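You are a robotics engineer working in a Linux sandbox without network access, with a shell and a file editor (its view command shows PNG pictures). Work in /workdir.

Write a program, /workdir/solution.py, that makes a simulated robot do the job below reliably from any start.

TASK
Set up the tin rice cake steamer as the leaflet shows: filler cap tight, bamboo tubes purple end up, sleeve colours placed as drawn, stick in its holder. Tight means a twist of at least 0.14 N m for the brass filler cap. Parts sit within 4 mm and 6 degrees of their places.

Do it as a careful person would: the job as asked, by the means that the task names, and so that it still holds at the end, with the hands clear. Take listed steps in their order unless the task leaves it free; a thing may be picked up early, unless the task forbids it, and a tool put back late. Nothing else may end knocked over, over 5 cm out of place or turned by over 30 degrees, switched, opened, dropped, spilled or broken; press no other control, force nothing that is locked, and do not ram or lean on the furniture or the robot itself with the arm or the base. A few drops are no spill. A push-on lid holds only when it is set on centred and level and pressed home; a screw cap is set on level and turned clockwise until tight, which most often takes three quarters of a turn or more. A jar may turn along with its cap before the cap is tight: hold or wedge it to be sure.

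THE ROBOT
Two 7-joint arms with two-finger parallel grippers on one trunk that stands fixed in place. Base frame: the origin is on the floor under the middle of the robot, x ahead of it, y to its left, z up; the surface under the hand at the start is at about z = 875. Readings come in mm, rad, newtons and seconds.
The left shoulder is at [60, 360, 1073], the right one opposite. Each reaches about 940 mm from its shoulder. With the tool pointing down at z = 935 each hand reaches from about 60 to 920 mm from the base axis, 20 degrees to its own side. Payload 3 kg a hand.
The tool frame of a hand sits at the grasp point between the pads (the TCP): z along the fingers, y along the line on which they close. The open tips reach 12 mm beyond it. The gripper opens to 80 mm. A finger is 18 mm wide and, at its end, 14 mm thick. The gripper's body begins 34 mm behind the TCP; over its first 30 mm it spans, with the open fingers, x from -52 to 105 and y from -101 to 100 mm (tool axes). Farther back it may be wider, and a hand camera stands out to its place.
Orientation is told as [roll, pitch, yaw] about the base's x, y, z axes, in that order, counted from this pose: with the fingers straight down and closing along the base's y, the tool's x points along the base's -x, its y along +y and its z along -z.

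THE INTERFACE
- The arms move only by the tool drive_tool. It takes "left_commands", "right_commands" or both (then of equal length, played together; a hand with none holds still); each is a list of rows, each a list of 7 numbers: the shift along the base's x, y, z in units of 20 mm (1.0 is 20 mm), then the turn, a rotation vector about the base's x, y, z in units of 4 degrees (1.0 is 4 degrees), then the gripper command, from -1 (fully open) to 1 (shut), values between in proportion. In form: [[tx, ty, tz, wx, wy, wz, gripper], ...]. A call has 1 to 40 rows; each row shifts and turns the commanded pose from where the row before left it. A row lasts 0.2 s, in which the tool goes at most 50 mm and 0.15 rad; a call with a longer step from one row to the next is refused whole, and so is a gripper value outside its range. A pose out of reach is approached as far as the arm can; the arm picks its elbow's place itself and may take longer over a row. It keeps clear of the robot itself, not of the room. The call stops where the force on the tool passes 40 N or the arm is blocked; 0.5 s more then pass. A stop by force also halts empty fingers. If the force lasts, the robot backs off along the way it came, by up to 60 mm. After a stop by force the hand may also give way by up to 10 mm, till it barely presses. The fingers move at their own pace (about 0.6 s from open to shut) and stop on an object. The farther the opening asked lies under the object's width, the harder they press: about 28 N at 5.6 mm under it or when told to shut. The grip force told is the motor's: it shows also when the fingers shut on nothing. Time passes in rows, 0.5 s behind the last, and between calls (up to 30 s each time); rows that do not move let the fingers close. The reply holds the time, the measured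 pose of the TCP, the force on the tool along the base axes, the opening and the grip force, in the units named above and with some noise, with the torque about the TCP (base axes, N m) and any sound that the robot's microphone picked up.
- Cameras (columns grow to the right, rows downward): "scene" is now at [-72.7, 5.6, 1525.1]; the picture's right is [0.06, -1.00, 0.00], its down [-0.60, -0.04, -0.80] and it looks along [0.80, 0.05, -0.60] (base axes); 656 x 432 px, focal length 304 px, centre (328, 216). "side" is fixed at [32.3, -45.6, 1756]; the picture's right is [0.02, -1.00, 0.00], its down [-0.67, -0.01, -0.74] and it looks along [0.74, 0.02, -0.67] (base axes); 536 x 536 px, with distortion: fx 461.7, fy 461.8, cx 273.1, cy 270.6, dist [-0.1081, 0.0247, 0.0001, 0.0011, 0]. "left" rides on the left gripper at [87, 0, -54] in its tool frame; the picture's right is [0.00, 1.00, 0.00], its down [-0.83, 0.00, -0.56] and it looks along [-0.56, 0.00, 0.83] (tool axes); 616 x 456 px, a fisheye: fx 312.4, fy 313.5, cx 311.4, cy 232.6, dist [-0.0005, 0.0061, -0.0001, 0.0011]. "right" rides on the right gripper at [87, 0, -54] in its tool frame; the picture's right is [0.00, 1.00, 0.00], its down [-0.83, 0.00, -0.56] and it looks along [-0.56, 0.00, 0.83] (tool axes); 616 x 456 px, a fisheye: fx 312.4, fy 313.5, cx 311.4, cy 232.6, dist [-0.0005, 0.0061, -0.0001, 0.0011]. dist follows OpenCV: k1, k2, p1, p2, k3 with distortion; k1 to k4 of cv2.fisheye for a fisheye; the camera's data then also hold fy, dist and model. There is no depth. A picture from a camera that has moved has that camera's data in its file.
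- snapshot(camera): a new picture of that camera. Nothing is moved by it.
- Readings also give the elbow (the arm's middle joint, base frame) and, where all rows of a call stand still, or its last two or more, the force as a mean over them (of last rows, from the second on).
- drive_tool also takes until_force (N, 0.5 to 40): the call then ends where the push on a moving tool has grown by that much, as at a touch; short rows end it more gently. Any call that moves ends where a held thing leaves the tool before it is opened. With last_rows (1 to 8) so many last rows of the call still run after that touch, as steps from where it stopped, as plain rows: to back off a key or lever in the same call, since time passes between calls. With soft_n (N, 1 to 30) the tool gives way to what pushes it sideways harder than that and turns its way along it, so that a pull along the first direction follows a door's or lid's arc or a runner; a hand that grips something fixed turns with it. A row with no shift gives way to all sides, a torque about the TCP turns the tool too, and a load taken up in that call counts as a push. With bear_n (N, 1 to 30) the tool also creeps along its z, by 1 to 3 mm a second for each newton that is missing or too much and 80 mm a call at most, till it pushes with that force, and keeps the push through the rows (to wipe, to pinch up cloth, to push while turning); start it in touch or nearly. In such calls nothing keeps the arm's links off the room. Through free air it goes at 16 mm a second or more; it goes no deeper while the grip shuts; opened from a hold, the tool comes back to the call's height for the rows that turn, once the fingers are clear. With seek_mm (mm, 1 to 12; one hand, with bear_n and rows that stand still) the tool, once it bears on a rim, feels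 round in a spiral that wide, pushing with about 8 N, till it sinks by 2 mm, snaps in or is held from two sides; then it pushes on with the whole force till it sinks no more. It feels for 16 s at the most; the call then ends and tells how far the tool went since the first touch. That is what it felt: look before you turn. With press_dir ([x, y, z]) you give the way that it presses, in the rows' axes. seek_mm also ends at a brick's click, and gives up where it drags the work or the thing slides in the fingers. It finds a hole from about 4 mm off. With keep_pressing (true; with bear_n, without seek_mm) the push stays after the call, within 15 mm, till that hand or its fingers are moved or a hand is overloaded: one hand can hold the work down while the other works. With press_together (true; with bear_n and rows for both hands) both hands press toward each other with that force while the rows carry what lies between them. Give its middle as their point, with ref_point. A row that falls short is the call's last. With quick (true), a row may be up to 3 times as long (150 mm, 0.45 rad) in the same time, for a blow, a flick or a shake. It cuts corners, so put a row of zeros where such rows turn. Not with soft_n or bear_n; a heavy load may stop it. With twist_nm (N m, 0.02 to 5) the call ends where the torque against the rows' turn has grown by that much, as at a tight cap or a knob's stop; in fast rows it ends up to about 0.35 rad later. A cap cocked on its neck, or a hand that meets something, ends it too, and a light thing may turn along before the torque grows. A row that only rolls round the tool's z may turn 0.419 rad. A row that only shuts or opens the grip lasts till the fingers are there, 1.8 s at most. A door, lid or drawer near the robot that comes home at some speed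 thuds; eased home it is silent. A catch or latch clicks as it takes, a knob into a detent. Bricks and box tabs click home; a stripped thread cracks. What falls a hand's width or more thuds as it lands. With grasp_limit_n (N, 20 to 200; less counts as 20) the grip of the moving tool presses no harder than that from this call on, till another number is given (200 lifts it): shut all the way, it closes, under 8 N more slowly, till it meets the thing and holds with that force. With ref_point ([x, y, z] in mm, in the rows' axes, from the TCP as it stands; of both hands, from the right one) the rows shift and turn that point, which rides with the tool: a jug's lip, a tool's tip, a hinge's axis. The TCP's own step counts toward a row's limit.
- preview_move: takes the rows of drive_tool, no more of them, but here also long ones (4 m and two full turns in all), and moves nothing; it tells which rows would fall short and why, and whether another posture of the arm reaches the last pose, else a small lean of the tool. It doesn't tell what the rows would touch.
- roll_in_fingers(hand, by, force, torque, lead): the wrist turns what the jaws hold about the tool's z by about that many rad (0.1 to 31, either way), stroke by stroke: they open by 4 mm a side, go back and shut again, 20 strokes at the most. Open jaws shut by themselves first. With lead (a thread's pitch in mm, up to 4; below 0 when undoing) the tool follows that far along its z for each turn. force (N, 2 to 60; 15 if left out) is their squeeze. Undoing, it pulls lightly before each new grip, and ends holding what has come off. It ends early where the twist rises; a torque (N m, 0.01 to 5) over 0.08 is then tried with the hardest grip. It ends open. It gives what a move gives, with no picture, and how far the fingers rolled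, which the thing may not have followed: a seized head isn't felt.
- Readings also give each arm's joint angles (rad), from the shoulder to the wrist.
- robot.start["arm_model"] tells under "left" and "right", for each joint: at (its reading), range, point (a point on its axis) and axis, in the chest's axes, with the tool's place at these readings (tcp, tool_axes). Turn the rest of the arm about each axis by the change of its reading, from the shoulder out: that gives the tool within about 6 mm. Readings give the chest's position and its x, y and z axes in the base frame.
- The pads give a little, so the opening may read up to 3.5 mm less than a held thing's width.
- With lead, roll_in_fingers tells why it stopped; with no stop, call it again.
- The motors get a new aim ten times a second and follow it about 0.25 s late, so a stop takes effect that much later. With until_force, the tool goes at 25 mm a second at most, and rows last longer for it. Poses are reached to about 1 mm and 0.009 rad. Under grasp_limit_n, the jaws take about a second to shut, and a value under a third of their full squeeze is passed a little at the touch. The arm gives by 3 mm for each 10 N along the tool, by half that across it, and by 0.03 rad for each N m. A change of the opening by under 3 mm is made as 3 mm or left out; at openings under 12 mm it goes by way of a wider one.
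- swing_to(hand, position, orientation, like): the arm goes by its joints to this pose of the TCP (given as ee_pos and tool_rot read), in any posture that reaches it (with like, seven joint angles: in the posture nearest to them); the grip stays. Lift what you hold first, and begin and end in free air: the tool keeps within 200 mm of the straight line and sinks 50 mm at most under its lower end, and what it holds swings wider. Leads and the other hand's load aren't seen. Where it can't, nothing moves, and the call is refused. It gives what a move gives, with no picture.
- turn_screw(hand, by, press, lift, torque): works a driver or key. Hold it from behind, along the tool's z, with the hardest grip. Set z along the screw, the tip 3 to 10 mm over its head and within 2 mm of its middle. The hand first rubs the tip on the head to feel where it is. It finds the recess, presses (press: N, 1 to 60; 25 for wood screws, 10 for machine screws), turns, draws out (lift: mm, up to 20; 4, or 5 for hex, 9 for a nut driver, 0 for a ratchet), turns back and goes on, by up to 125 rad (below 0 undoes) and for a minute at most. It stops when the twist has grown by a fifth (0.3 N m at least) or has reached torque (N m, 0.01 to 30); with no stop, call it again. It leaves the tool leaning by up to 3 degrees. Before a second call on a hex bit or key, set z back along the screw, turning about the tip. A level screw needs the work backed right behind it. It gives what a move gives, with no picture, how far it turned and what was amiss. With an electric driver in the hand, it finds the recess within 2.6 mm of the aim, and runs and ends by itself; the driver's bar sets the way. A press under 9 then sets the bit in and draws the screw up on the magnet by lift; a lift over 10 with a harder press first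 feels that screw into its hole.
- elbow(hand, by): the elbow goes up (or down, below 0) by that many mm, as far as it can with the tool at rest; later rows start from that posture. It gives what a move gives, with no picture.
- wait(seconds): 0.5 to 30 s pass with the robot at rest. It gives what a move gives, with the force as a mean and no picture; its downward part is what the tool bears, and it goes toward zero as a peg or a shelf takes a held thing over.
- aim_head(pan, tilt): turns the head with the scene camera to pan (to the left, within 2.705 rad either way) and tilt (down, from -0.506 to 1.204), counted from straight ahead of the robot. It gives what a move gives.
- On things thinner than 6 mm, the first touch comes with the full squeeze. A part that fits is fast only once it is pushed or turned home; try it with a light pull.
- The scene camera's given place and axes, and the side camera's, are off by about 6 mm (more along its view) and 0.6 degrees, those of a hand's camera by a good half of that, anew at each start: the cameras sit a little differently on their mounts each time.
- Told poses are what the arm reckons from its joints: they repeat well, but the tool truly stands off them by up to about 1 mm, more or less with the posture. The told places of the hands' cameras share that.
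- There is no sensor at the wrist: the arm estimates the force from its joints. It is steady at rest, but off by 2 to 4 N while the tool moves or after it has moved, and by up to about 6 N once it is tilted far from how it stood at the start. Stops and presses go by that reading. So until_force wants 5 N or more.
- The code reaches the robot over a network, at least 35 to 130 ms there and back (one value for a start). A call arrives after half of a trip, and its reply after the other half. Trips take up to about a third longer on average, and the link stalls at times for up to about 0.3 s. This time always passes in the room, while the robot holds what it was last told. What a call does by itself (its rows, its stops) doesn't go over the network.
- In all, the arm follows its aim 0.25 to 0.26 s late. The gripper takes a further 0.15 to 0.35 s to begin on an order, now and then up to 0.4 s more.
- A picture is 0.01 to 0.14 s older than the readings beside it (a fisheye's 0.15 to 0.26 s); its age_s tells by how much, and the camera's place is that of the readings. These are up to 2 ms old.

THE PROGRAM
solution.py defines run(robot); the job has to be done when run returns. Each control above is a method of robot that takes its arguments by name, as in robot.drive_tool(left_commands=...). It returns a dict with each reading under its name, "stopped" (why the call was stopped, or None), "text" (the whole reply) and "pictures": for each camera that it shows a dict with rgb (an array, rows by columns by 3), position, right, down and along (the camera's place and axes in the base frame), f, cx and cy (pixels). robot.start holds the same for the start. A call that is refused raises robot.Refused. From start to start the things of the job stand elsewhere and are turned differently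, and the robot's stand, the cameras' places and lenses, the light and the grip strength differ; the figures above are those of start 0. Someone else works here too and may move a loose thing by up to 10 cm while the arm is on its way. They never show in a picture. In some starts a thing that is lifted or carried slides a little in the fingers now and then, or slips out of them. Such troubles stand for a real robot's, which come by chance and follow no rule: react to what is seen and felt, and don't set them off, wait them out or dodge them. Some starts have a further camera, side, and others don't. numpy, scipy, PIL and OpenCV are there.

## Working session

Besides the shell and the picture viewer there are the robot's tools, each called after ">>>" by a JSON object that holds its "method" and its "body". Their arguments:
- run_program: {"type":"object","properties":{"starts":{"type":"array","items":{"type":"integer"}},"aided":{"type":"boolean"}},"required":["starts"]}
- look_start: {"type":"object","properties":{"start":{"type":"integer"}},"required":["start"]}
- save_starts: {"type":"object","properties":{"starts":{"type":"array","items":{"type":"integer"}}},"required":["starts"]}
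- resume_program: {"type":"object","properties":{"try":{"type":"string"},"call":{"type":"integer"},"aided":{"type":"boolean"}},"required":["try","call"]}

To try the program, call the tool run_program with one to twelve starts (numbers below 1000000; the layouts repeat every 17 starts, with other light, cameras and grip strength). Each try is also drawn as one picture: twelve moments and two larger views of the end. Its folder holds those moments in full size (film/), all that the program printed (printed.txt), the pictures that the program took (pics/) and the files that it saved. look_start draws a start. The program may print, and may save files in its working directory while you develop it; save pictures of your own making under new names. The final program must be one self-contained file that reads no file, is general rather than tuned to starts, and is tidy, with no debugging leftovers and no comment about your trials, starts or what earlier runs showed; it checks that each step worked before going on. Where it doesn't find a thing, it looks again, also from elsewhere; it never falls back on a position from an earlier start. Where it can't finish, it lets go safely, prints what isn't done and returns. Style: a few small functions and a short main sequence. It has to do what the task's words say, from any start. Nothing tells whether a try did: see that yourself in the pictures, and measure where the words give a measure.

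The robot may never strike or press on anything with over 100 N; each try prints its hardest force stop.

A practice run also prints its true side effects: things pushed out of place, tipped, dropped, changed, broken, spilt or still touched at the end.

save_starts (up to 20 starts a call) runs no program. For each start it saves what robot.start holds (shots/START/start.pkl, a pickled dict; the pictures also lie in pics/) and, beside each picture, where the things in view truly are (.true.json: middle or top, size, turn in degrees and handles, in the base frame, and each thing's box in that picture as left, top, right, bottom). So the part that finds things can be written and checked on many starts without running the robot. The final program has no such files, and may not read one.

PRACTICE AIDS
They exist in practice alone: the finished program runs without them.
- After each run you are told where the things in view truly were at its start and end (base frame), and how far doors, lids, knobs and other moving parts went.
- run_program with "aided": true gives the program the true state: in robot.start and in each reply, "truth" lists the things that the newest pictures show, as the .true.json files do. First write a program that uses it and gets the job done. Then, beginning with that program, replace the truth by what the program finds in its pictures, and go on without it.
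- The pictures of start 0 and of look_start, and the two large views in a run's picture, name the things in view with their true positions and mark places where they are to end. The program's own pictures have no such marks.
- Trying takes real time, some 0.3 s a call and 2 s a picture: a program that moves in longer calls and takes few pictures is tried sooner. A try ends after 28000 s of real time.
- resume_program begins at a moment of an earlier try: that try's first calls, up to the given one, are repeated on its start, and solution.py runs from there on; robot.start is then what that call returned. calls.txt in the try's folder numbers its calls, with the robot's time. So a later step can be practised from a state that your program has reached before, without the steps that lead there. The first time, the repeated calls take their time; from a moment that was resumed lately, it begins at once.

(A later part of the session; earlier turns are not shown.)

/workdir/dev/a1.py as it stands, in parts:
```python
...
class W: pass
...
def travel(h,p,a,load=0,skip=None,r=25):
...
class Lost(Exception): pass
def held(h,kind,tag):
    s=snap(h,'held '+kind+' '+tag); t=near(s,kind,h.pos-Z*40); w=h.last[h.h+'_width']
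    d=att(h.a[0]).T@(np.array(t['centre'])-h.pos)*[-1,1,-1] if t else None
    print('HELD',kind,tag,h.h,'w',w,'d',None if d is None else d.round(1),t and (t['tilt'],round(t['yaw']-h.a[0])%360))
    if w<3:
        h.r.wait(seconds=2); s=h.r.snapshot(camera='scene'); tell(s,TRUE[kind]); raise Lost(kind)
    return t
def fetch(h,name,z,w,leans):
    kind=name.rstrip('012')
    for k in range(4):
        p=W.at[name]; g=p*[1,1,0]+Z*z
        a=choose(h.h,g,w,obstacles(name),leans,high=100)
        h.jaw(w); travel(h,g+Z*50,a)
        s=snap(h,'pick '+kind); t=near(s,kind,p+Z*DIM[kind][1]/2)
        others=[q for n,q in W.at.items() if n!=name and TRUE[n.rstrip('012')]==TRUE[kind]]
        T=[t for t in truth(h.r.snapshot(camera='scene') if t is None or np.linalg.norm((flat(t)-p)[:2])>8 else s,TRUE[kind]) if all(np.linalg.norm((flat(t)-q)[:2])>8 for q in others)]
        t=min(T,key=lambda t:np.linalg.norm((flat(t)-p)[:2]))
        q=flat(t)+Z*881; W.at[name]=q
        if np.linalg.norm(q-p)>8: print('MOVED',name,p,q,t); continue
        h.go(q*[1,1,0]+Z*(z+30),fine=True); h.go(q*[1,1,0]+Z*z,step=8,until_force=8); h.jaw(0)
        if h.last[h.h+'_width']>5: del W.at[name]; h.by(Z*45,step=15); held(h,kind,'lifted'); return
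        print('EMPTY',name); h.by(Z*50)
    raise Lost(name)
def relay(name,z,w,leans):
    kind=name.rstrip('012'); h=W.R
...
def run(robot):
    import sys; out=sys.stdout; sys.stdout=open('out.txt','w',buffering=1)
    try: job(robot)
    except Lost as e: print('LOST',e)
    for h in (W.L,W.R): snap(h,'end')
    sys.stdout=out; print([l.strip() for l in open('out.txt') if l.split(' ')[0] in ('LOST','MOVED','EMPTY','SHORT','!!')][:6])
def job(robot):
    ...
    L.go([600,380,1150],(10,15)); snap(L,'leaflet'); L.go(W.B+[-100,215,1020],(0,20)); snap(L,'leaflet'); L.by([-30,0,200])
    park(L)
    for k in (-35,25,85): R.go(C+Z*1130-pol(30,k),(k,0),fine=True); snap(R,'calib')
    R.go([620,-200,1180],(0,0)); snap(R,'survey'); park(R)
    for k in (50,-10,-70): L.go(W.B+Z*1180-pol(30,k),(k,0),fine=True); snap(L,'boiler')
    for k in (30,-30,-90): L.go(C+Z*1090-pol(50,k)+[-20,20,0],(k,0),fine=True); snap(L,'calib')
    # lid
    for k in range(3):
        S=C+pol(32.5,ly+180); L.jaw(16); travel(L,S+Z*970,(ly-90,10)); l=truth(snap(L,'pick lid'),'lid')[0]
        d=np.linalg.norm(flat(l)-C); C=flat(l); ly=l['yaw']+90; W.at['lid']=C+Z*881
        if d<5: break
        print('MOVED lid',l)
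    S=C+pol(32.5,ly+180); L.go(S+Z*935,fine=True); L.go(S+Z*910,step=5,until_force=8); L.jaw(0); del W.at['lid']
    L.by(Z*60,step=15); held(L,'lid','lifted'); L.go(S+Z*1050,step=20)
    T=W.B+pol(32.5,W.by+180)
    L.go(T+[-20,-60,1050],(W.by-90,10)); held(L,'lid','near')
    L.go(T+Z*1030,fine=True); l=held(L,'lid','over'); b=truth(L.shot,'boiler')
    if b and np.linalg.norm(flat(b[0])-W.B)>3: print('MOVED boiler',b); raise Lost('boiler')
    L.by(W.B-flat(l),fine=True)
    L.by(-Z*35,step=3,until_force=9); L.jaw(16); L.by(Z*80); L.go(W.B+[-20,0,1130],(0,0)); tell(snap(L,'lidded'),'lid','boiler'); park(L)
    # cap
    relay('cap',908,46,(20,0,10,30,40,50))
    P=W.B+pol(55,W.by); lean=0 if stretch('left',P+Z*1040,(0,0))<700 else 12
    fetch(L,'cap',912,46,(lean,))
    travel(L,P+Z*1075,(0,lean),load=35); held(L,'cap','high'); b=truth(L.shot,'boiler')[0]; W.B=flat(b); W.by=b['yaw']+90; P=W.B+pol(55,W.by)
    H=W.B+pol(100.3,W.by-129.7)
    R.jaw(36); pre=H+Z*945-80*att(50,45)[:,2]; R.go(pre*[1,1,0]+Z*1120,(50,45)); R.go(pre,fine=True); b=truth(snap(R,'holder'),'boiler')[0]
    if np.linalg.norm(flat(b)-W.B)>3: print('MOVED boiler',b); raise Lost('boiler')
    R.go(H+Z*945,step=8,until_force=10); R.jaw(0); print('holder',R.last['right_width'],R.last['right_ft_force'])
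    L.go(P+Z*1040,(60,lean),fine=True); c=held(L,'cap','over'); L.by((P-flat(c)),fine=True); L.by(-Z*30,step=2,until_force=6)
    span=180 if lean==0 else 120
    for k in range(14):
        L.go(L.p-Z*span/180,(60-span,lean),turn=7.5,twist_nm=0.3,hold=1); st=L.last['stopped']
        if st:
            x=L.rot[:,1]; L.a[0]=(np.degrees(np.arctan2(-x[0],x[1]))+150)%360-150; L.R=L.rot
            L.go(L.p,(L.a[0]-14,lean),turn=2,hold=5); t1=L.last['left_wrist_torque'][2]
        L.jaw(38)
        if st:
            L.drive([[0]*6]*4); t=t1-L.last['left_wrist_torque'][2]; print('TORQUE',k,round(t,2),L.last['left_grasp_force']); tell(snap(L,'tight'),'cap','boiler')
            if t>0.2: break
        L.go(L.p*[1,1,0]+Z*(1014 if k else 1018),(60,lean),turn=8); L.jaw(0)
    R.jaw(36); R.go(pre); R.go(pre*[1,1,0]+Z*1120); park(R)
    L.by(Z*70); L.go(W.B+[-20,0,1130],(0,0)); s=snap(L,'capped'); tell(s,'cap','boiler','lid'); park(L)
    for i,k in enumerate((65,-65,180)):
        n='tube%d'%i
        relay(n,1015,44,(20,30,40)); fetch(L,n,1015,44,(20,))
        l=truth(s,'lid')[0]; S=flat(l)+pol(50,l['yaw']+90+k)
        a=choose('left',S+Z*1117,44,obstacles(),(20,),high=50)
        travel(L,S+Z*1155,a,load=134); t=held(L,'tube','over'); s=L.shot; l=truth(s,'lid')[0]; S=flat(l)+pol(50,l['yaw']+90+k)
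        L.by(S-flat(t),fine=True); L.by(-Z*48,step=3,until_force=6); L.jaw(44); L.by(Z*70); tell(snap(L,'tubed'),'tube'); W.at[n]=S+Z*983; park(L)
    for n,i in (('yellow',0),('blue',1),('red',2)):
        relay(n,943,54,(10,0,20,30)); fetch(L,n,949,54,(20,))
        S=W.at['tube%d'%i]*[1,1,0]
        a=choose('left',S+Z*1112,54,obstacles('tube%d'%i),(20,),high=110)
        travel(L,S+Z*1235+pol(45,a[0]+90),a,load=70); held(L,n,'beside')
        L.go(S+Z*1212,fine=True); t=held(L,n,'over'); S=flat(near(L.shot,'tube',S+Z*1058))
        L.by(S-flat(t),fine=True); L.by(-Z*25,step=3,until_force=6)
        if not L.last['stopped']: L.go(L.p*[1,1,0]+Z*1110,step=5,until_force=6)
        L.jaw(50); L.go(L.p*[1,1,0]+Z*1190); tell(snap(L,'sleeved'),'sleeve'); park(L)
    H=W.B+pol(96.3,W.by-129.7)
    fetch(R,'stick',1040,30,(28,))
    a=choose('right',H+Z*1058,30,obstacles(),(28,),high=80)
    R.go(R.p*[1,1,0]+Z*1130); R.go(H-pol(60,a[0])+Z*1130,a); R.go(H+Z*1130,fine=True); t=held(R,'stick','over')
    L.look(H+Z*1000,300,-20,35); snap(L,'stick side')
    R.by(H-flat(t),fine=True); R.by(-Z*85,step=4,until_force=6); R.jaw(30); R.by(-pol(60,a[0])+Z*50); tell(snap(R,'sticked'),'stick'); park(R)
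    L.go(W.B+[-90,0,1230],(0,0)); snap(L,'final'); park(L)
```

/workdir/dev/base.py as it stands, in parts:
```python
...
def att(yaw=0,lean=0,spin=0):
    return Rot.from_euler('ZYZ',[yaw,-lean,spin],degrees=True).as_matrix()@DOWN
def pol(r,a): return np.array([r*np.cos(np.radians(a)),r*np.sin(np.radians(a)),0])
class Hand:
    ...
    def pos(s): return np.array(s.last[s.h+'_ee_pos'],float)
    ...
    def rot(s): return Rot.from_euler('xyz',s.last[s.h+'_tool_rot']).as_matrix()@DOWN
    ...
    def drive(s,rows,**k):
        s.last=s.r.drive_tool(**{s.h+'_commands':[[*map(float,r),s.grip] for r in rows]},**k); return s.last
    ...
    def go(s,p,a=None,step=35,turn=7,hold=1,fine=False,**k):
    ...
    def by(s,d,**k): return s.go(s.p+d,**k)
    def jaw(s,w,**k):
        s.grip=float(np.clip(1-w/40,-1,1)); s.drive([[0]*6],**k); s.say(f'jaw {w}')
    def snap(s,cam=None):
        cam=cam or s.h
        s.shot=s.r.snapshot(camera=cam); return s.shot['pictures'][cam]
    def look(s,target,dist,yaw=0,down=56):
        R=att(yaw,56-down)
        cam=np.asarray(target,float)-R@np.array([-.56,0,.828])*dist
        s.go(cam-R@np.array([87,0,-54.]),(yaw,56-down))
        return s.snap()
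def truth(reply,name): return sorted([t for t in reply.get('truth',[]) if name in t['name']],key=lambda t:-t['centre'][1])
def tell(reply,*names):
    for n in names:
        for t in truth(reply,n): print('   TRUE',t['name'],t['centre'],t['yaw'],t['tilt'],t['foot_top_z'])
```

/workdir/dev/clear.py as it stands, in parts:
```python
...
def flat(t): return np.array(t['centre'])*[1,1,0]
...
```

View /workdir/tmp/a.png

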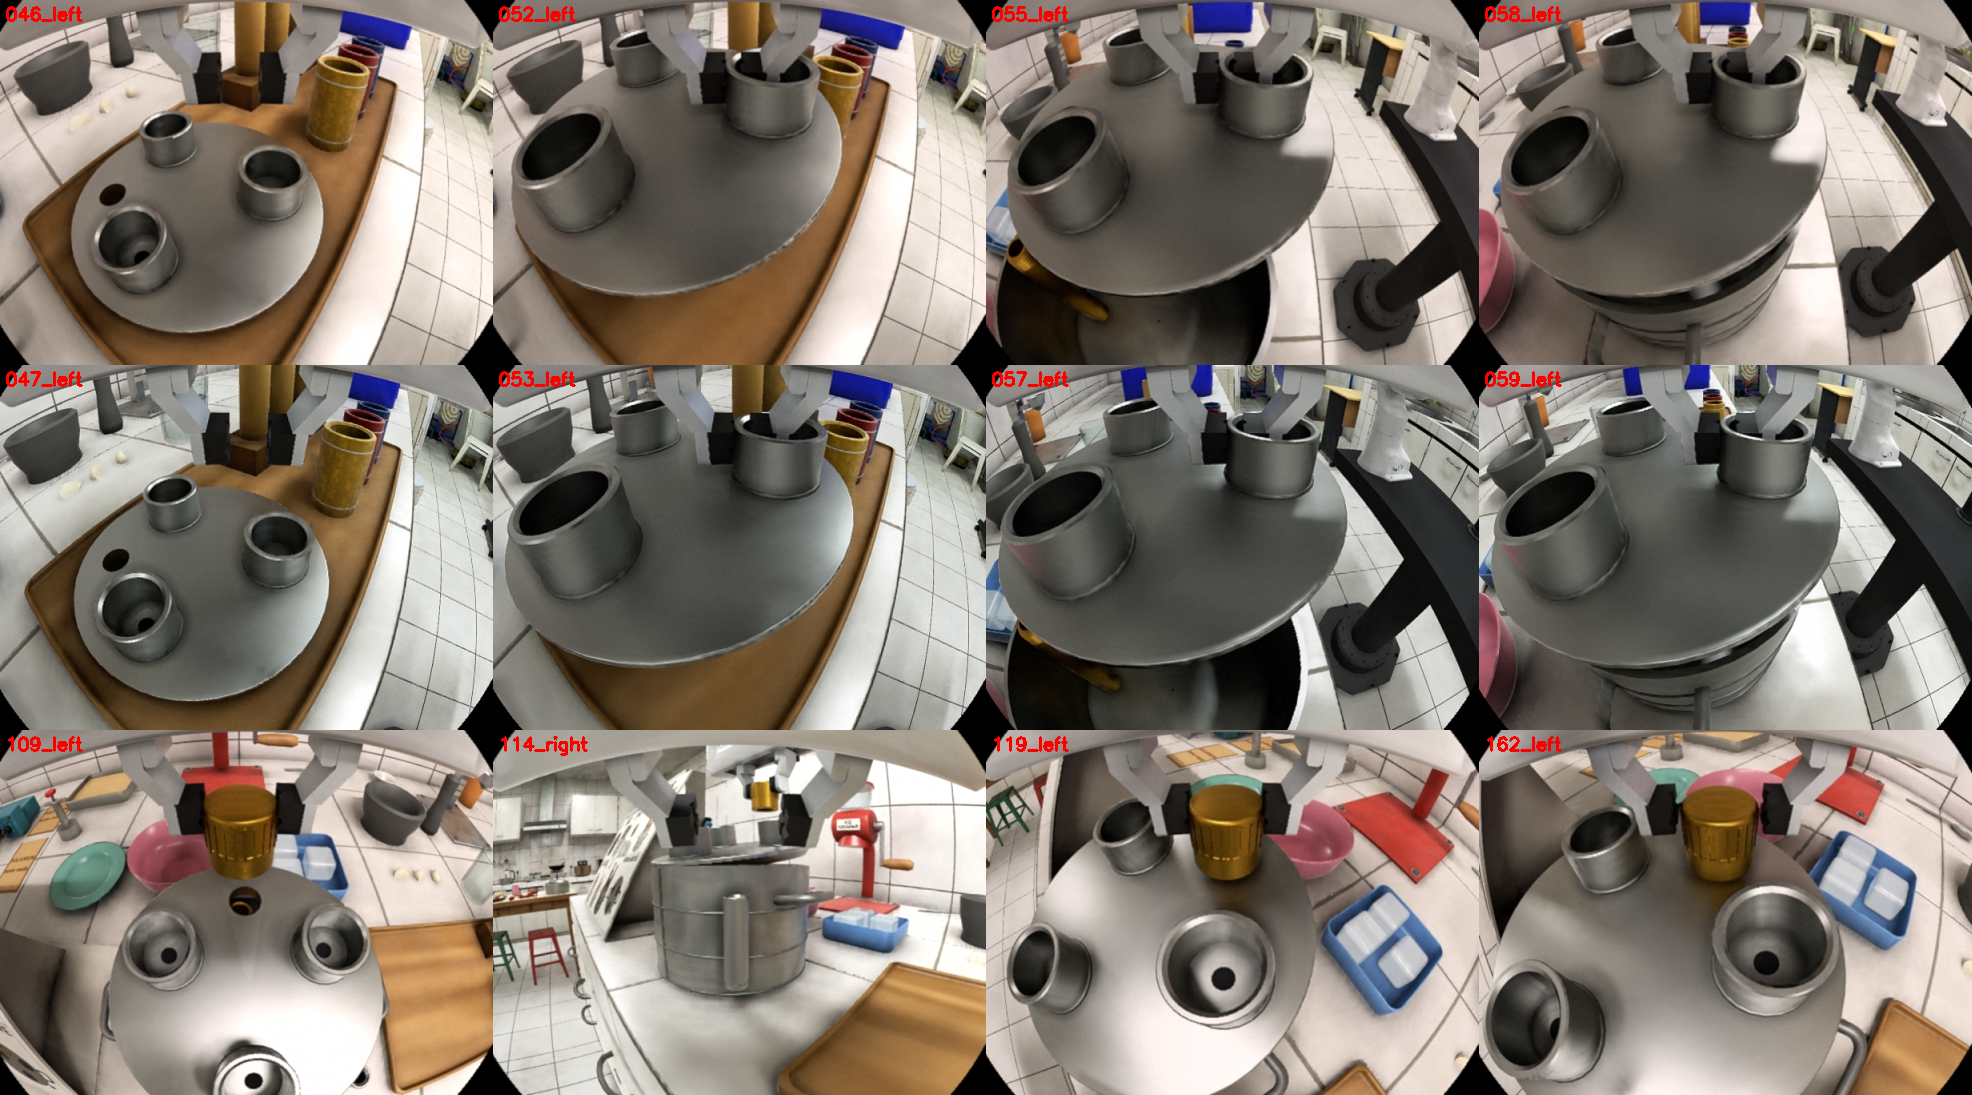

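```bash
cd /workdir && grep -n snapshot runs/021_start1/calls.txt | sed -n 27,32p | tr '\n' ';'; cat > dev/e8.py <<'E'
def torque(h):
    h.drive([[0]*6]*4); return h.last[h.h+'_wrist_torque'][2]
def run(robot):
    Hand.say=lambda s,tag: s.last['stopped'] and print('  ',tag[:26],s.h,s.pos,s.last[s.h+'_ft_force'],s.last['stopped'][:110])
    L=Hand(robot,'left'); R=Hand(robot,'right',(50,45,0)); L.grip=0.05; R.grip=1
    y=L.rot[:,1]; L.a[0]=np.degrees(np.arctan2(-y[0],y[1])); print(L.pos,L.a,robot.start['right_width'],robot.start['right_grasp_force'])
    for z in (1019,1014,1009,1019,1014,1009):
        L.jaw(38); L.go(L.p*[1,1,0]+Z*z,(30,0)); L.go(L.p,(20,0),fine=True); t=torque(L); L.jaw(0); T=[t,torque(L)]
        for k in range(6):
            L.drive([[0,0,0,0,0,-0.5]]*2+[[0]*6]*2); T.append(L.last['left_wrist_torque'][2])
        T.append(torque(L));T.append(torque(L))
        L.a[0]-=24; L.R=att(*L.a); F=L.last['left_ft_force']; g=L.last['left_grasp_force'],L.last['left_width']
        L.jaw(38); T.append(torque(L)); print(z,np.round(np.array(T)-T[-1],2),F,g,L.last['left_ft_force'],L.pos)
        L.snap(); tell(L.shot,'cap','boiler')
E
cat dev/base.py dev/clear.py dev/e8.py > solution.py
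```

```text
94:94 136.9 s snapshot;98:98 145.0 s snapshot;133:133 259.6 s snapshot;140:140 268.5 s snapshot;147:147 277.5 s snapshot;154:154 287.0 s snapshot;
```

>>> {"method": "resume_program", "body": {"try": "021_start1", "call": 132, "aided": true}}

```text
start 1: the program ran to its end; ended at 388 s after 102 calls; force stops 0; side effects: bumbong pot is still touched; picture: runs/022_start1/film.png
truly, at the start (base frame, mm): tin steamer boiler middle [737.0, 242.0, 935.0], turned -86.0 degrees; tin nozzle lid middle [742.0, -6.0, 898.0], turned -54.0 degrees; bamboo tube middle [801.0, -156.0, 956.0], turned -89.0 degrees; cloth grip sleeve middle [698.0, -195.0, 916.0], turned -89.0 degrees; bamboo tube middle [802.0, -212.0, 956.0], turned -89.0 degrees; cloth grip sleeve middle [700.0, -259.0, 916.0], turned -89.0 degrees; bamboo tube middle [803.0, -268.0, 956.0], turned -89.0 degrees; cloth grip sleeve middle [697.0, -131.0, 916.0], turned -89.0 degrees; push stick middle [802.0, -314.0, 969.0], turned -89.0 degrees; brass filler cap middle [704.0, -312.0, 897.0], turned -89.0 degrees; ice block middle [911.0, 188.0, 896.0], turned -180.0 degrees; ice block middle [935.0, 140.0, 896.0], turned -180.0 degrees; ice tub middle [935.0, 165.0, 890.0], turned -180.0 degrees; ice block middle [959.0, 188.0, 896.0], turned -180.0 degrees
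truly, at the end (base frame, mm): tin steamer boiler middle [736.0, 241.0, 935.0], turned -85.0 degrees; tin nozzle lid middle [735.0, 242.0, 990.0], turned -87.0 degrees; bamboo tube middle [801.0, -156.0, 956.0], turned -89.0 degrees; cloth grip sleeve middle [698.0, -195.0, 916.0], turned -89.0 degrees; bamboo tube middle [802.0, -212.0, 956.0], turned -89.0 degrees; cloth grip sleeve middle [700.0, -259.0, 916.0], turned -89.0 degrees; bamboo tube middle [803.0, -268.0, 956.0], turned -89.0 degrees; cloth grip sleeve middle [697.0, -131.0, 916.0], turned -89.0 degrees; push stick middle [804.0, -314.0, 968.0], turned -89.0 degrees; brass filler cap middle [790.0, 246.0, 1000.0], turned 173.0 degrees; ice block middle [911.0, 188.0, 896.0], turned -180.0 degrees; melamine bowl middle [935.0, 325.0, 903.0], turned -180.0 degrees; ice tub middle [935.0, 165.0, 890.0], turned -180.0 degrees; ice block middle [959.0, 188.0, 896.0], turned -180.0 degrees; ice block middle [935.0, 140.0, 896.0], turned -180.0 degrees; saucer middle [935.0, 485.0, 884.0], turned -180.0 degrees
truly, parts that move: bowl cabinet left drawer slides from 0 (shut) to 328 (open) mm: 0 at the start, 0 to 0 on the way, 0 at the end; baking cabinet right drawer slides from 0 (shut) to 328 (open) mm: 0 at the start, 0 to 0 on the way, 0 at the end; bowl cabinet right drawer slides from 0 (shut) to 328 (open) mm: 0 at the start, 0 to 0 on the way, 0 at the end
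[ 791.5  245.8 1014.7] [38.38817227  0.          0.        ] 17.0 26.0
1019 [-0.17 -0.13  0.18  0.19  0.11  0.09  0.26  0.34  0.3   0.35  0.  ] [1.4, -2.4, 1.2] (25.9, 30.5) [0.1, 0.5, 1.1] [ 791.6  246.1 1019. ]
   TRUE brass filler cap [791.0, 246.0, 1000.0] 172.0 0 [984.0, 1016.0]
   TRUE tin steamer boiler [736.0, 241.0, 935.0] -85.0 0 [875.0, 995.0]
1014 [-0.01  0.    0.39  0.31  0.27  0.22  0.32  0.39  0.44  0.4   0.  ] [0.9, -2.3, 1.2] (25.9, 30.8) [-0.3, 0.4, 1.1] [ 791.9  246.2 1013.9]
   TRUE brass filler cap [791.0, 246.0, 1000.0] 172.0 0 [984.0, 1016.0]
   TRUE tin steamer boiler [736.0, 241.0, 935.0] -85.0 0 [875.0, 995.0]
1009 [-0.02 -0.04  0.13  0.14  0.17  0.07  0.15  0.19  0.2   0.23  0.  ] [1.5, -2.4, 0.8] (26.1, 31.2) [1.4, 0.1, 0.4] [ 791.5  246.2 1008.6]
   TRUE brass filler cap [790.0, 246.0, 1000.0] 173.0 0 [984.0, 1016.0]
   TRUE tin steamer boiler [736.0, 241.0, 935.0] -85.0 0 [875.0, 995.0]
1019 [-0.06 -0.07  0.12  0.19  0.17  0.16  0.14  0.26  0.27  0.21  0.  ] [0.4, -3.2, 0.3] (25.7, 30.5) [0.1, -0.5, 0.6] [ 791.5  246.1 1018.8]
   TRUE brass filler cap [791.0, 246.0, 1000.0] 172.0 0 [984.0, 1016.0]
   TRUE tin steamer boiler [736.0, 241.0, 935.0] -85.0 0 [875.0, 995.0]
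1014 [0.02 0.01 0.27 0.22 0.23 0.28 0.32 0.44 0.44 0.43 0.  ] [0.7, -2.7, 2.1] (26.3, 30.8) [0.6, 0.3, 0.4] [ 791.5  246.3 1013.9]
   TRUE brass filler cap [790.0, 246.0, 1000.0] 172.0 0 [984.0, 1016.0]
   TRUE tin steamer boiler [736.0, 241.0, 935.0] -85.0 0 [875.0, 995.0]
1009 [-0.03 -0.01  0.22  0.27  0.28  0.2   0.21  0.24  0.24  0.21  0.  ] [2.0, -4.0, 0.2] (26.2, 31.2) [1.1, -1.0, 0.2] [ 791.3  245.6 1009.3]
   TRUE brass filler cap [790.0, 246.0, 1000.0] 173.0 0 [984.0, 1016.0]
   TRUE tin steamer boiler [736.0, 241.0, 935.0] -85.0 0 [875.0, 995.0]
```

```bash
cd /workdir
cat > dev/e8.py <<'E'
def run(robot):
    Hand.say=lambda s,tag: 0
    L=Hand(robot,'left'); R=Hand(robot,'right'); s=robot.start
    R.go([560,-330,1200],(0,0))
    b=truth(s,'boiler')[0]; l=truth(s,'lid')[0]; B=flat(b); by=b['yaw']+90; C=flat(l); ly=l['yaw']+90; z=907
    for dx,dy,da in [(0,0,0),(2,0,0),(0,2,0),(0,-3,0),(-3,0,0),(0,0,3),(4,0,0),(0,0,-5)]:
        S=C+pol(50,ly+180)
        for k in range(3):
            L.jaw(52); L.go(S+Z*1080,(ly-90,10)); L.go(S+Z*(z+25),fine=True); L.go(S+Z*z,step=5,until_force=8); L.jaw(0); w=L.last['left_width'],L.last['left_grasp_force']
            L.go(S+Z*1050,step=15)
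            if not L.last['stopped']: break
            print('slip',L.pos); L.jaw(52); L.go(S+Z*1080); L.snap(); l=truth(L.shot,'lid')[0]; C=flat(l); ly=l['yaw']+90; S=C+pol(50,ly+180)
        T=B+pol(50,by+da+180)+[dx,dy,0]
        L.go(T+Z*1050,(by+da-90,10)); L.go(T+Z*1028,fine=True); L.snap(); l=truth(L.shot,'lid')[0]
        print((dx,dy,da),w,'over',flat(l)-B,l['yaw']+90-by,l['tilt'],l['centre'][2],end=' ')
        L.go(T+Z*990,step=3,until_force=9); print('stop',L.pos[2],L.last['left_ft_force'],end=' ')
        L.jaw(52); L.by(Z*70); L.snap(); l=truth(L.shot,'lid')[0]; b=truth(L.shot,'boiler')[0]
        print('end',flat(l)-flat(b),l['yaw']-b['yaw'],l['tilt'],l['centre'][2],'boiler',flat(b)-B)
        B=flat(b); by=b['yaw']+90; C=flat(l); ly=l['yaw']+90; z=l['centre'][2]+9
E
cat dev/base.py dev/clear.py dev/e8.py > solution.py
```

```text
(no output)
```

>>> {"method": "run_program", "body": {"starts": [1,14,6], "aided": true}}

```text
start 1: the program ran to its end; ended at 134 s after 105 calls; force stops 0; side effects: none; picture: runs/023_start1/film.png
truly, at the start (base frame, mm): tin steamer boiler middle [737.0, 242.0, 935.0], turned -86.0 degrees; tin nozzle lid middle [742.0, -6.0, 898.0], turned -54.0 degrees; bamboo tube middle [801.0, -156.0, 956.0], turned -89.0 degrees; cloth grip sleeve middle [698.0, -195.0, 916.0], turned -89.0 degrees; bamboo tube middle [802.0, -212.0, 956.0], turned -89.0 degrees; cloth grip sleeve middle [700.0, -259.0, 916.0], turned -89.0 degrees; bamboo tube middle [803.0, -268.0, 956.0], turned -89.0 degrees; cloth grip sleeve middle [697.0, -131.0, 916.0], turned -89.0 degrees; push stick middle [802.0, -314.0, 969.0], turned -89.0 degrees; brass filler cap middle [704.0, -312.0, 897.0], turned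 -89.0 degrees; ice block middle [911.0, 188.0, 896.0], turned -180.0 degrees; ice block middle [935.0, 140.0, 896.0], turned -180.0 degrees; ice tub middle [935.0, 165.0, 890.0], turned -180.0 degrees; ice block middle [959.0, 188.0, 896.0], turned -180.0 degrees
truly, at the end (base frame, mm): tin steamer boiler middle [737.0, 241.0, 935.0], turned -87.0 degrees; tin nozzle lid middle [738.0, 240.0, 1004.0], turned -94.0 degrees; bamboo tube middle [801.0, -156.0, 956.0], turned -89.0 degrees; cloth grip sleeve middle [698.0, -195.0, 916.0], turned -89.0 degrees; bamboo tube middle [802.0, -212.0, 956.0], turned -89.0 degrees; cloth grip sleeve middle [700.0, -259.0, 916.0], turned -89.0 degrees; bamboo tube middle [803.0, -268.0, 956.0], turned -89.0 degrees; cloth grip sleeve middle [697.0, -131.0, 916.0], turned -89.0 degrees; push stick middle [804.0, -314.0, 968.0], turned -89.0 degrees; brass filler cap middle [704.0, -312.0, 897.0], turned -89.0 degrees; ice block middle [911.0, 188.0, 896.0], turned -180.0 degrees; melamine bowl middle [935.0, 325.0, 903.0], turned -180.0 degrees; ice block middle [935.0, 140.0, 896.0], turned -180.0 degrees; ice tub middle [935.0, 165.0, 890.0], turned -180.0 degrees; ice block middle [959.0, 188.0, 896.0], turned -180.0 degrees; steamer leaflet middle [727.0, 605.0, 1008.0], turned -91.0 degrees
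truly, parts that move: bowl cabinet right drawer slides from 0 (shut) to 328 (open) mm: 0 at the start, 0 to 0 on the way, 0 at the end; bowl cabinet left drawer slides from 0 (shut) to 328 (open) mm: 0 at the start, 0 to 0 on the way, 0 at the end
(0, 0, 0) (39.0, 25.2) over [ 0. -1.  0.] 0.0 0 1019.0 stop 998.5 [1.5, -0.5, 2.5] end [ 0. -1.  0.] 0.0 0 990.0 boiler [0. 0. 0.]
(2, 0, 0) (39.0, 26.4) over [2. 0. 0.] 1.0 0 1019.0 stop 999.5 [-0.2, -1.3, -1.2] end [1. 0. 0.] 1.0 0 990.0 boiler [1. 0. 0.]
(0, 2, 0) (39.0, 25.9) over [0. 2. 0.] 0.0 0 1019.0 stop 999.0 [0.7, 0.1, 0.5] end [-1.  1.  0.] 0.0 0 990.0 boiler [1. 0. 0.]
(0, -3, 0) (39.0, 25.9) over [ 0. -2.  0.] 0.0 0 1019.0 stop 999.9 [0.5, 0.6, -1.2] end [ 0. -1.  0.] 1.0 0 990.0 boiler [ 0. -1.  0.]
(-3, 0, 0) (39.0, 25.9) over [-3.  0.  0.] 0.0 0 1019.0 stop 999.0 [-0.3, 0.4, 0.0] end [-1.  0.  0.] 0.0 0 990.0 boiler [-2.  0.  0.]
(0, 0, 3) (39.0, 25.7) over [0. 0. 0.] 3.0 0 1019.0 stop 999.1 [0.5, -0.7, 0.6] end [ 0. -1.  0.] 3.0 0 990.0 boiler [0. 0. 0.]
(4, 0, 0) (39.0, 26.3) over [4. 1. 0.] 0.0 0 1019.0 stop 1016.9 [1.0, -1.7, 3.4] end [5. 0. 0.] 0.0 14 1002.0 boiler [0. 0. 0.]
(0, 0, -5) (40.0, 25.8) over [ 1. -1.  0.] -7.0 10 1007.0 stop 1019.6 [1.2, 1.5, 1.5] end [ 1. -1.  0.] -7.0 10 1004.0 boiler [0. 0. 0.]

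start 14: the program ran to its end; ended at 137 s after 105 calls; force stops 0; side effects: none; picture: runs/023_start14/film.png
truly, at the start (base frame, mm): tin steamer boiler middle [761.0, 153.0, 935.0], turned -89.0 degrees; tin nozzle lid middle [732.0, -107.0, 898.0], turned -57.0 degrees; bamboo tube middle [781.0, -260.0, 956.0], turned -92.0 degrees; cloth grip sleeve middle [677.0, -292.0, 916.0], turned -92.0 degrees; bamboo tube middle [779.0, -316.0, 956.0], turned -92.0 degrees; cloth grip sleeve middle [675.0, -356.0, 916.0], turned -92.0 degrees; bamboo tube middle [777.0, -372.0, 956.0], turned -92.0 degrees; cloth grip sleeve middle [679.0, -229.0, 916.0], turned -92.0 degrees; push stick middle [773.0, -418.0, 969.0], turned -92.0 degrees; brass filler cap middle [676.0, -410.0, 897.0], turned -92.0 degrees; steamer parts tray middle [727.0, -225.0, 892.0], turned -92.0 degrees
truly, at the end (base frame, mm): tin steamer boiler middle [758.0, 155.0, 935.0], turned -87.0 degrees; tin nozzle lid middle [760.0, 154.0, 1004.0], turned -94.0 degrees; bamboo tube middle [781.0, -260.0, 956.0], turned -92.0 degrees; cloth grip sleeve middle [677.0, -292.0, 916.0], turned -92.0 degrees; bamboo tube middle [779.0, -316.0, 956.0], turned -92.0 degrees; cloth grip sleeve middle [675.0, -356.0, 916.0], turned -92.0 degrees; bamboo tube middle [777.0, -372.0, 956.0], turned -92.0 degrees; cloth grip sleeve middle [679.0, -229.0, 916.0], turned -92.0 degrees; push stick middle [776.0, -418.0, 968.0], turned -92.0 degrees; brass filler cap middle [676.0, -410.0, 897.0], turned -92.0 degrees; ice block middle [911.0, 88.0, 896.0], turned -180.0 degrees; melamine bowl middle [935.0, 225.0, 903.0], turned -180.0 degrees; ice tub middle [935.0, 65.0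, 890.0], turned -180.0 degrees; ice block middle [935.0, 40.0, 896.0], turned -180.0 degrees; ice block middle [959.0, 88.0, 896.0], turned -180.0 degrees; steamer parts tray middle [727.0, -225.0, 892.0], turned -92.0 degrees
truly, parts that move: bowl cabinet right drawer slides from 0 (shut) to 328 (open) mm: 0 at the start, 0 to 0 on the way, 0 at the end; bowl cabinet left drawer slides from 0 (shut) to 328 (open) mm: 0 at the start, 0 to 0 on the way, 0 at the end
(0, 0, 0) (38.9, 28.4) over [-1. -1.  0.] 0.0 0 1019.0 stop 998.4 [1.5, 0.5, 0.0] end [ 0. -1.  0.] 0.0 0 990.0 boiler [0. 0. 0.]
(2, 0, 0) (38.9, 28.4) over [1. 0. 0.] 0.0 0 1019.0 stop 999.1 [-2.2, 0.4, 4.7] end [1. 0. 0.] 0.0 0 990.0 boiler [0. 0. 0.]
(0, 2, 0) (38.9, 28.2) over [-1.  2.  0.] 0.0 0 1019.0 stop 998.3 [0.5, 0.3, -0.2] end [0. 1. 0.] -1.0 0 990.0 boiler [0. 0. 0.]
(0, -3, 0) (38.9, 27.8) over [-1. -3.  0.] 0.0 0 1019.0 stop 999.4 [0.1, 0.3, -1.3] end [ 0. -2.  0.] 1.0 0 990.0 boiler [0. 0. 0.]
(-3, 0, 0) (38.9, 27.8) over [-3.  1.  0.] 1.0 0 1018.0 stop 999.5 [1.3, -0.6, 0.5] end [-1.  1.  0.] -1.0 0 990.0 boiler [-2.  0.  0.]
(0, 0, 3) (38.9, 28.0) over [-1.  0.  0.] 3.0 0 1019.0 stop 999.1 [0.8, 0.3, 0.6] end [ 0. -2.  0.] 2.0 0 990.0 boiler [0. 2. 0.]
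(4, 0, 0) (38.9, 28.3) over [3. 0. 0.] 0.0 0 1019.0 stop 1017.5 [-1.5, 1.1, 2.5] end [5. 0. 0.] 0.0 14 1002.0 boiler [-1.  0.  0.]
(0, 0, -5) (40.3, 28.0) over [ 1. -1.  0.] -7.0 6 1008.0 stop 1019.7 [-1.7, 0.6, 1.0] end [ 2. -1.  0.] -7.0 10 1004.0 boiler [0. 0. 0.]

start 6: the program ran to its end; ended at 133 s after 106 calls; force stops 0; side effects: none; picture: runs/023_start6/film.png
truly, at the start (base frame, mm): tin steamer boiler middle [657.0, 251.0, 935.0], turned -91.0 degrees; tin nozzle lid middle [698.0, -5.0, 898.0], turned -59.0 degrees; bamboo tube middle [743.0, -159.0, 956.0], turned -94.0 degrees; cloth grip sleeve middle [637.0, -188.0, 916.0], turned -94.0 degrees; bamboo tube middle [739.0, -215.0, 956.0], turned -94.0 degrees; cloth grip sleeve middle [633.0, -252.0, 916.0], turned -94.0 degrees; bamboo tube middle [735.0, -271.0, 956.0], turned -94.0 degrees; cloth grip sleeve middle [642.0, -124.0, 916.0], turned -94.0 degrees; push stick middle [730.0, -317.0, 969.0], turned -94.0 degrees; brass filler cap middle [632.0, -306.0, 897.0], turned -94.0 degrees; steamer parts tray middle [690.0, -122.0, 892.0], turned -94.0 degrees
truly, at the end (base frame, mm): tin steamer boiler middle [641.0, 248.0, 935.0], turned -91.0 degrees; tin nozzle lid middle [639.0, 243.0, 1004.0], turned -111.0 degrees; bamboo tube middle [743.0, -159.0, 956.0], turned -94.0 degrees; cloth grip sleeve middle [637.0, -188.0, 916.0], turned -94.0 degrees; bamboo tube middle [739.0, -215.0, 956.0], turned -94.0 degrees; cloth grip sleeve middle [633.0, -252.0, 916.0], turned -94.0 degrees; bamboo tube middle [735.0, -271.0, 956.0], turned -94.0 degrees; cloth grip sleeve middle [642.0, -124.0, 916.0], turned -94.0 degrees; push stick middle [732.0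, -317.0, 968.0], turned -94.0 degrees; brass filler cap middle [632.0, -306.0, 897.0], turned -94.0 degrees; ice block middle [861.0, 188.0, 896.0], turned 180.0 degrees; melamine bowl middle [885.0, 325.0, 903.0], turned 180.0 degrees; ice block middle [885.0, 140.0, 896.0], turned 180.0 degrees; ice tub middle [885.0, 165.0, 890.0], turned 180.0 degrees; ice block middle [909.0, 188.0, 896.0], turned 180.0 degrees; steamer parts tray middle [690.0, -122.0, 892.0], turned -94.0 degrees
truly, parts that move: bowl cabinet right drawer slides from 0 (shut) to 328 (open) mm: 0 at the start, 0 to 0 on the way, 0 at the end; bowl cabinet left drawer slides from 0 (shut) to 328 (open) mm: 0 at the start, 0 to 0 on the way, 0 at the end
(0, 0, 0) (38.9, 25.8) over [0. 0. 0.] 0.0 0 1019.0 stop 999.6 [-0.2, -1.2, -2.1] end [0. 0. 0.] 0.0 0 990.0 boiler [0. 0. 0.]
(2, 0, 0) (38.9, 25.7) over [ 2. -1.  0.] 0.0 0 1018.0 stop 1015.9 [-0.7, -1.2, -2.6] end [-1. -1.  0.] 2.0 0 990.0 boiler [1. 0. 0.]
(0, 2, 0) (38.9, 25.8) over [1. 3. 0.] 0.0 0 1019.0 stop 1016.4 [-1.5, -1.3, -0.1] end [0. 3. 0.] 0.0 10 1004.0 boiler [0. 0. 0.]
(0, -3, 0) (40.0, 25.9) over [ 1. -4.  0.] -1.0 4 1009.0 stop 1021.6 [0.4, -0.7, -0.5] end [-1. -2.  0.] -2.0 10 1004.0 boiler [0. 0. 0.]
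(-3, 0, 0) (40.3, 25.6) over [-1. -1.  0.] -1.0 2 1008.0 stop 1010.5 [0.4, -0.6, -0.1] end [ 0. -1.  0.] 0.0 0 990.0 boiler [-1.  0.  0.]
(0, 0, 3) (38.9, 26.0) over [0. 0. 0.] 3.0 0 1019.0 stop 1017.8 [0.0, -1.7, -1.5] end [ 1. -1.  0.] 1.0 0 990.0 boiler [ 0. -1.  0.]
(4, 0, 0) (38.9, 26.4) over [ 4. -1.  0.] 0.0 0 1019.0 stop 1015.4 [-1.3, -1.4, 2.7] end [9. 0. 0.] 2.0 18 1000.0 boiler [0. 0. 0.]
(0, 0, -5) (6.8, 25.4) over [-18.  -6.   0.] -20.0 8 1005.0 stop 1027.1 [2.6, -0.7, -0.8] end [-2. -5.  0.] -20.0 10 1004.0 boiler [-16.  -2.   0.]
```

```bash
cd /workdir
grep -h HELD runs/021_start*/out.txt | grep -vE "lid|cap|stick" | grep -vE "\((0|1), " | head; dev/py - <<'E'
s=open('dev/a1.py').read()
s=s.replace("S=C+pol(32.5,ly+180); L.jaw(16); travel(L,S+Z*970,(ly-90,10))","S=C+pol(50,ly+180); L.jaw(52); travel(L,S+Z*970,(ly-90,10))")
a=s.index("        if d<5: break"); b=s.index("    L.go(T+[-20,-60,1050]")
s=s[:a]+"""        if d>5: print('MOVED lid',l); continue
        S=C+pol(50,ly+180); L.go(S+Z*935,fine=True); L.go(S+Z*907,step=5,until_force=8); L.jaw(0)
        L.by(Z*60,step=15)
        if held(L,'lid','lifted',True): break
    del W.at['lid']; L.go(S+Z*1050,step=20)
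    T=W.B+pol(50,W.by+180)
"""+s[b:]
s=s.replace("for k in range(3):\n        S=C+pol(50","for k in range(5):\n        S=C+pol(50")
s=s.replace("L.by(-Z*35,step=3,until_force=9); L.jaw(16)","L.by(-Z*40,step=3,until_force=9); L.jaw(52)")
s=s.replace("def held(h,kind,tag):\n    s=snap","def held(h,kind,tag,soft=False):\n    if h.last['stopped']: h.drive([[0]*6]*5)\n    s=snap")
s=s.replace("raise Lost(kind)\n","print('SLIP',kind,tag,h.h)\n        if soft: return None\n        raise Lost(kind)\n")
s=s.replace("if h.last[h.h+'_width']>5: del W.at[name]; h.by(Z*45,step=15); held(h,kind,'lifted'); return\n        print('EMPTY',name); h.by(Z*50)","""if h.last[h.h+'_width']>5:
            h.by(Z*45,step=15)
            if held(h,kind,'lifted',True): del W.at[name]; return
        else: print('EMPTY',name); h.by(Z*50)""")
s=s.replace("    L.look(H+Z*1000,300,-20,35); snap(L,'stick side')\n","")
s=s.replace("('LOST','MOVED','EMPTY','SHORT','!!')][:6]","('LOST','MOVED','EMPTY','SLIP','!!')][:6]")
s=s.replace("print('holder',R.last['right_width'],","print('holder',R.last['right_width'],R.last['right_grasp_force'],L.last['left_grasp_force'],").replace("if t>0.2: break","if t>0.12: break")
s=s.replace("travel(L,S+Z*1235+pol(45,a[0]+90),a,load=70); held(L,n,'beside')","travel(L,S+Z*1225-pol(45,a[0]),a,load=70); held(L,n,'beside')")
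s=s.replace("    R.go(R.p*[1,1,0]+Z*1130); R.go(H-pol(60,a[0])+Z*1130,a); R.go(H+Z*1130,fine=True)","    R.go(R.p*[1,1,0]+Z*1135); R.go(H-pol(40,a[0])+Z*1135,a); held(R,'stick','beside'); R.go(H+Z*1130,fine=True)")
open('dev/a1.py','w').write(s)
E
cat dev/base.py dev/clear.py dev/a1.py > solution.py
```

```text
HELD yellow over left w 40.3 d [  1.   -1.5 -32.2] (2, 269)
```

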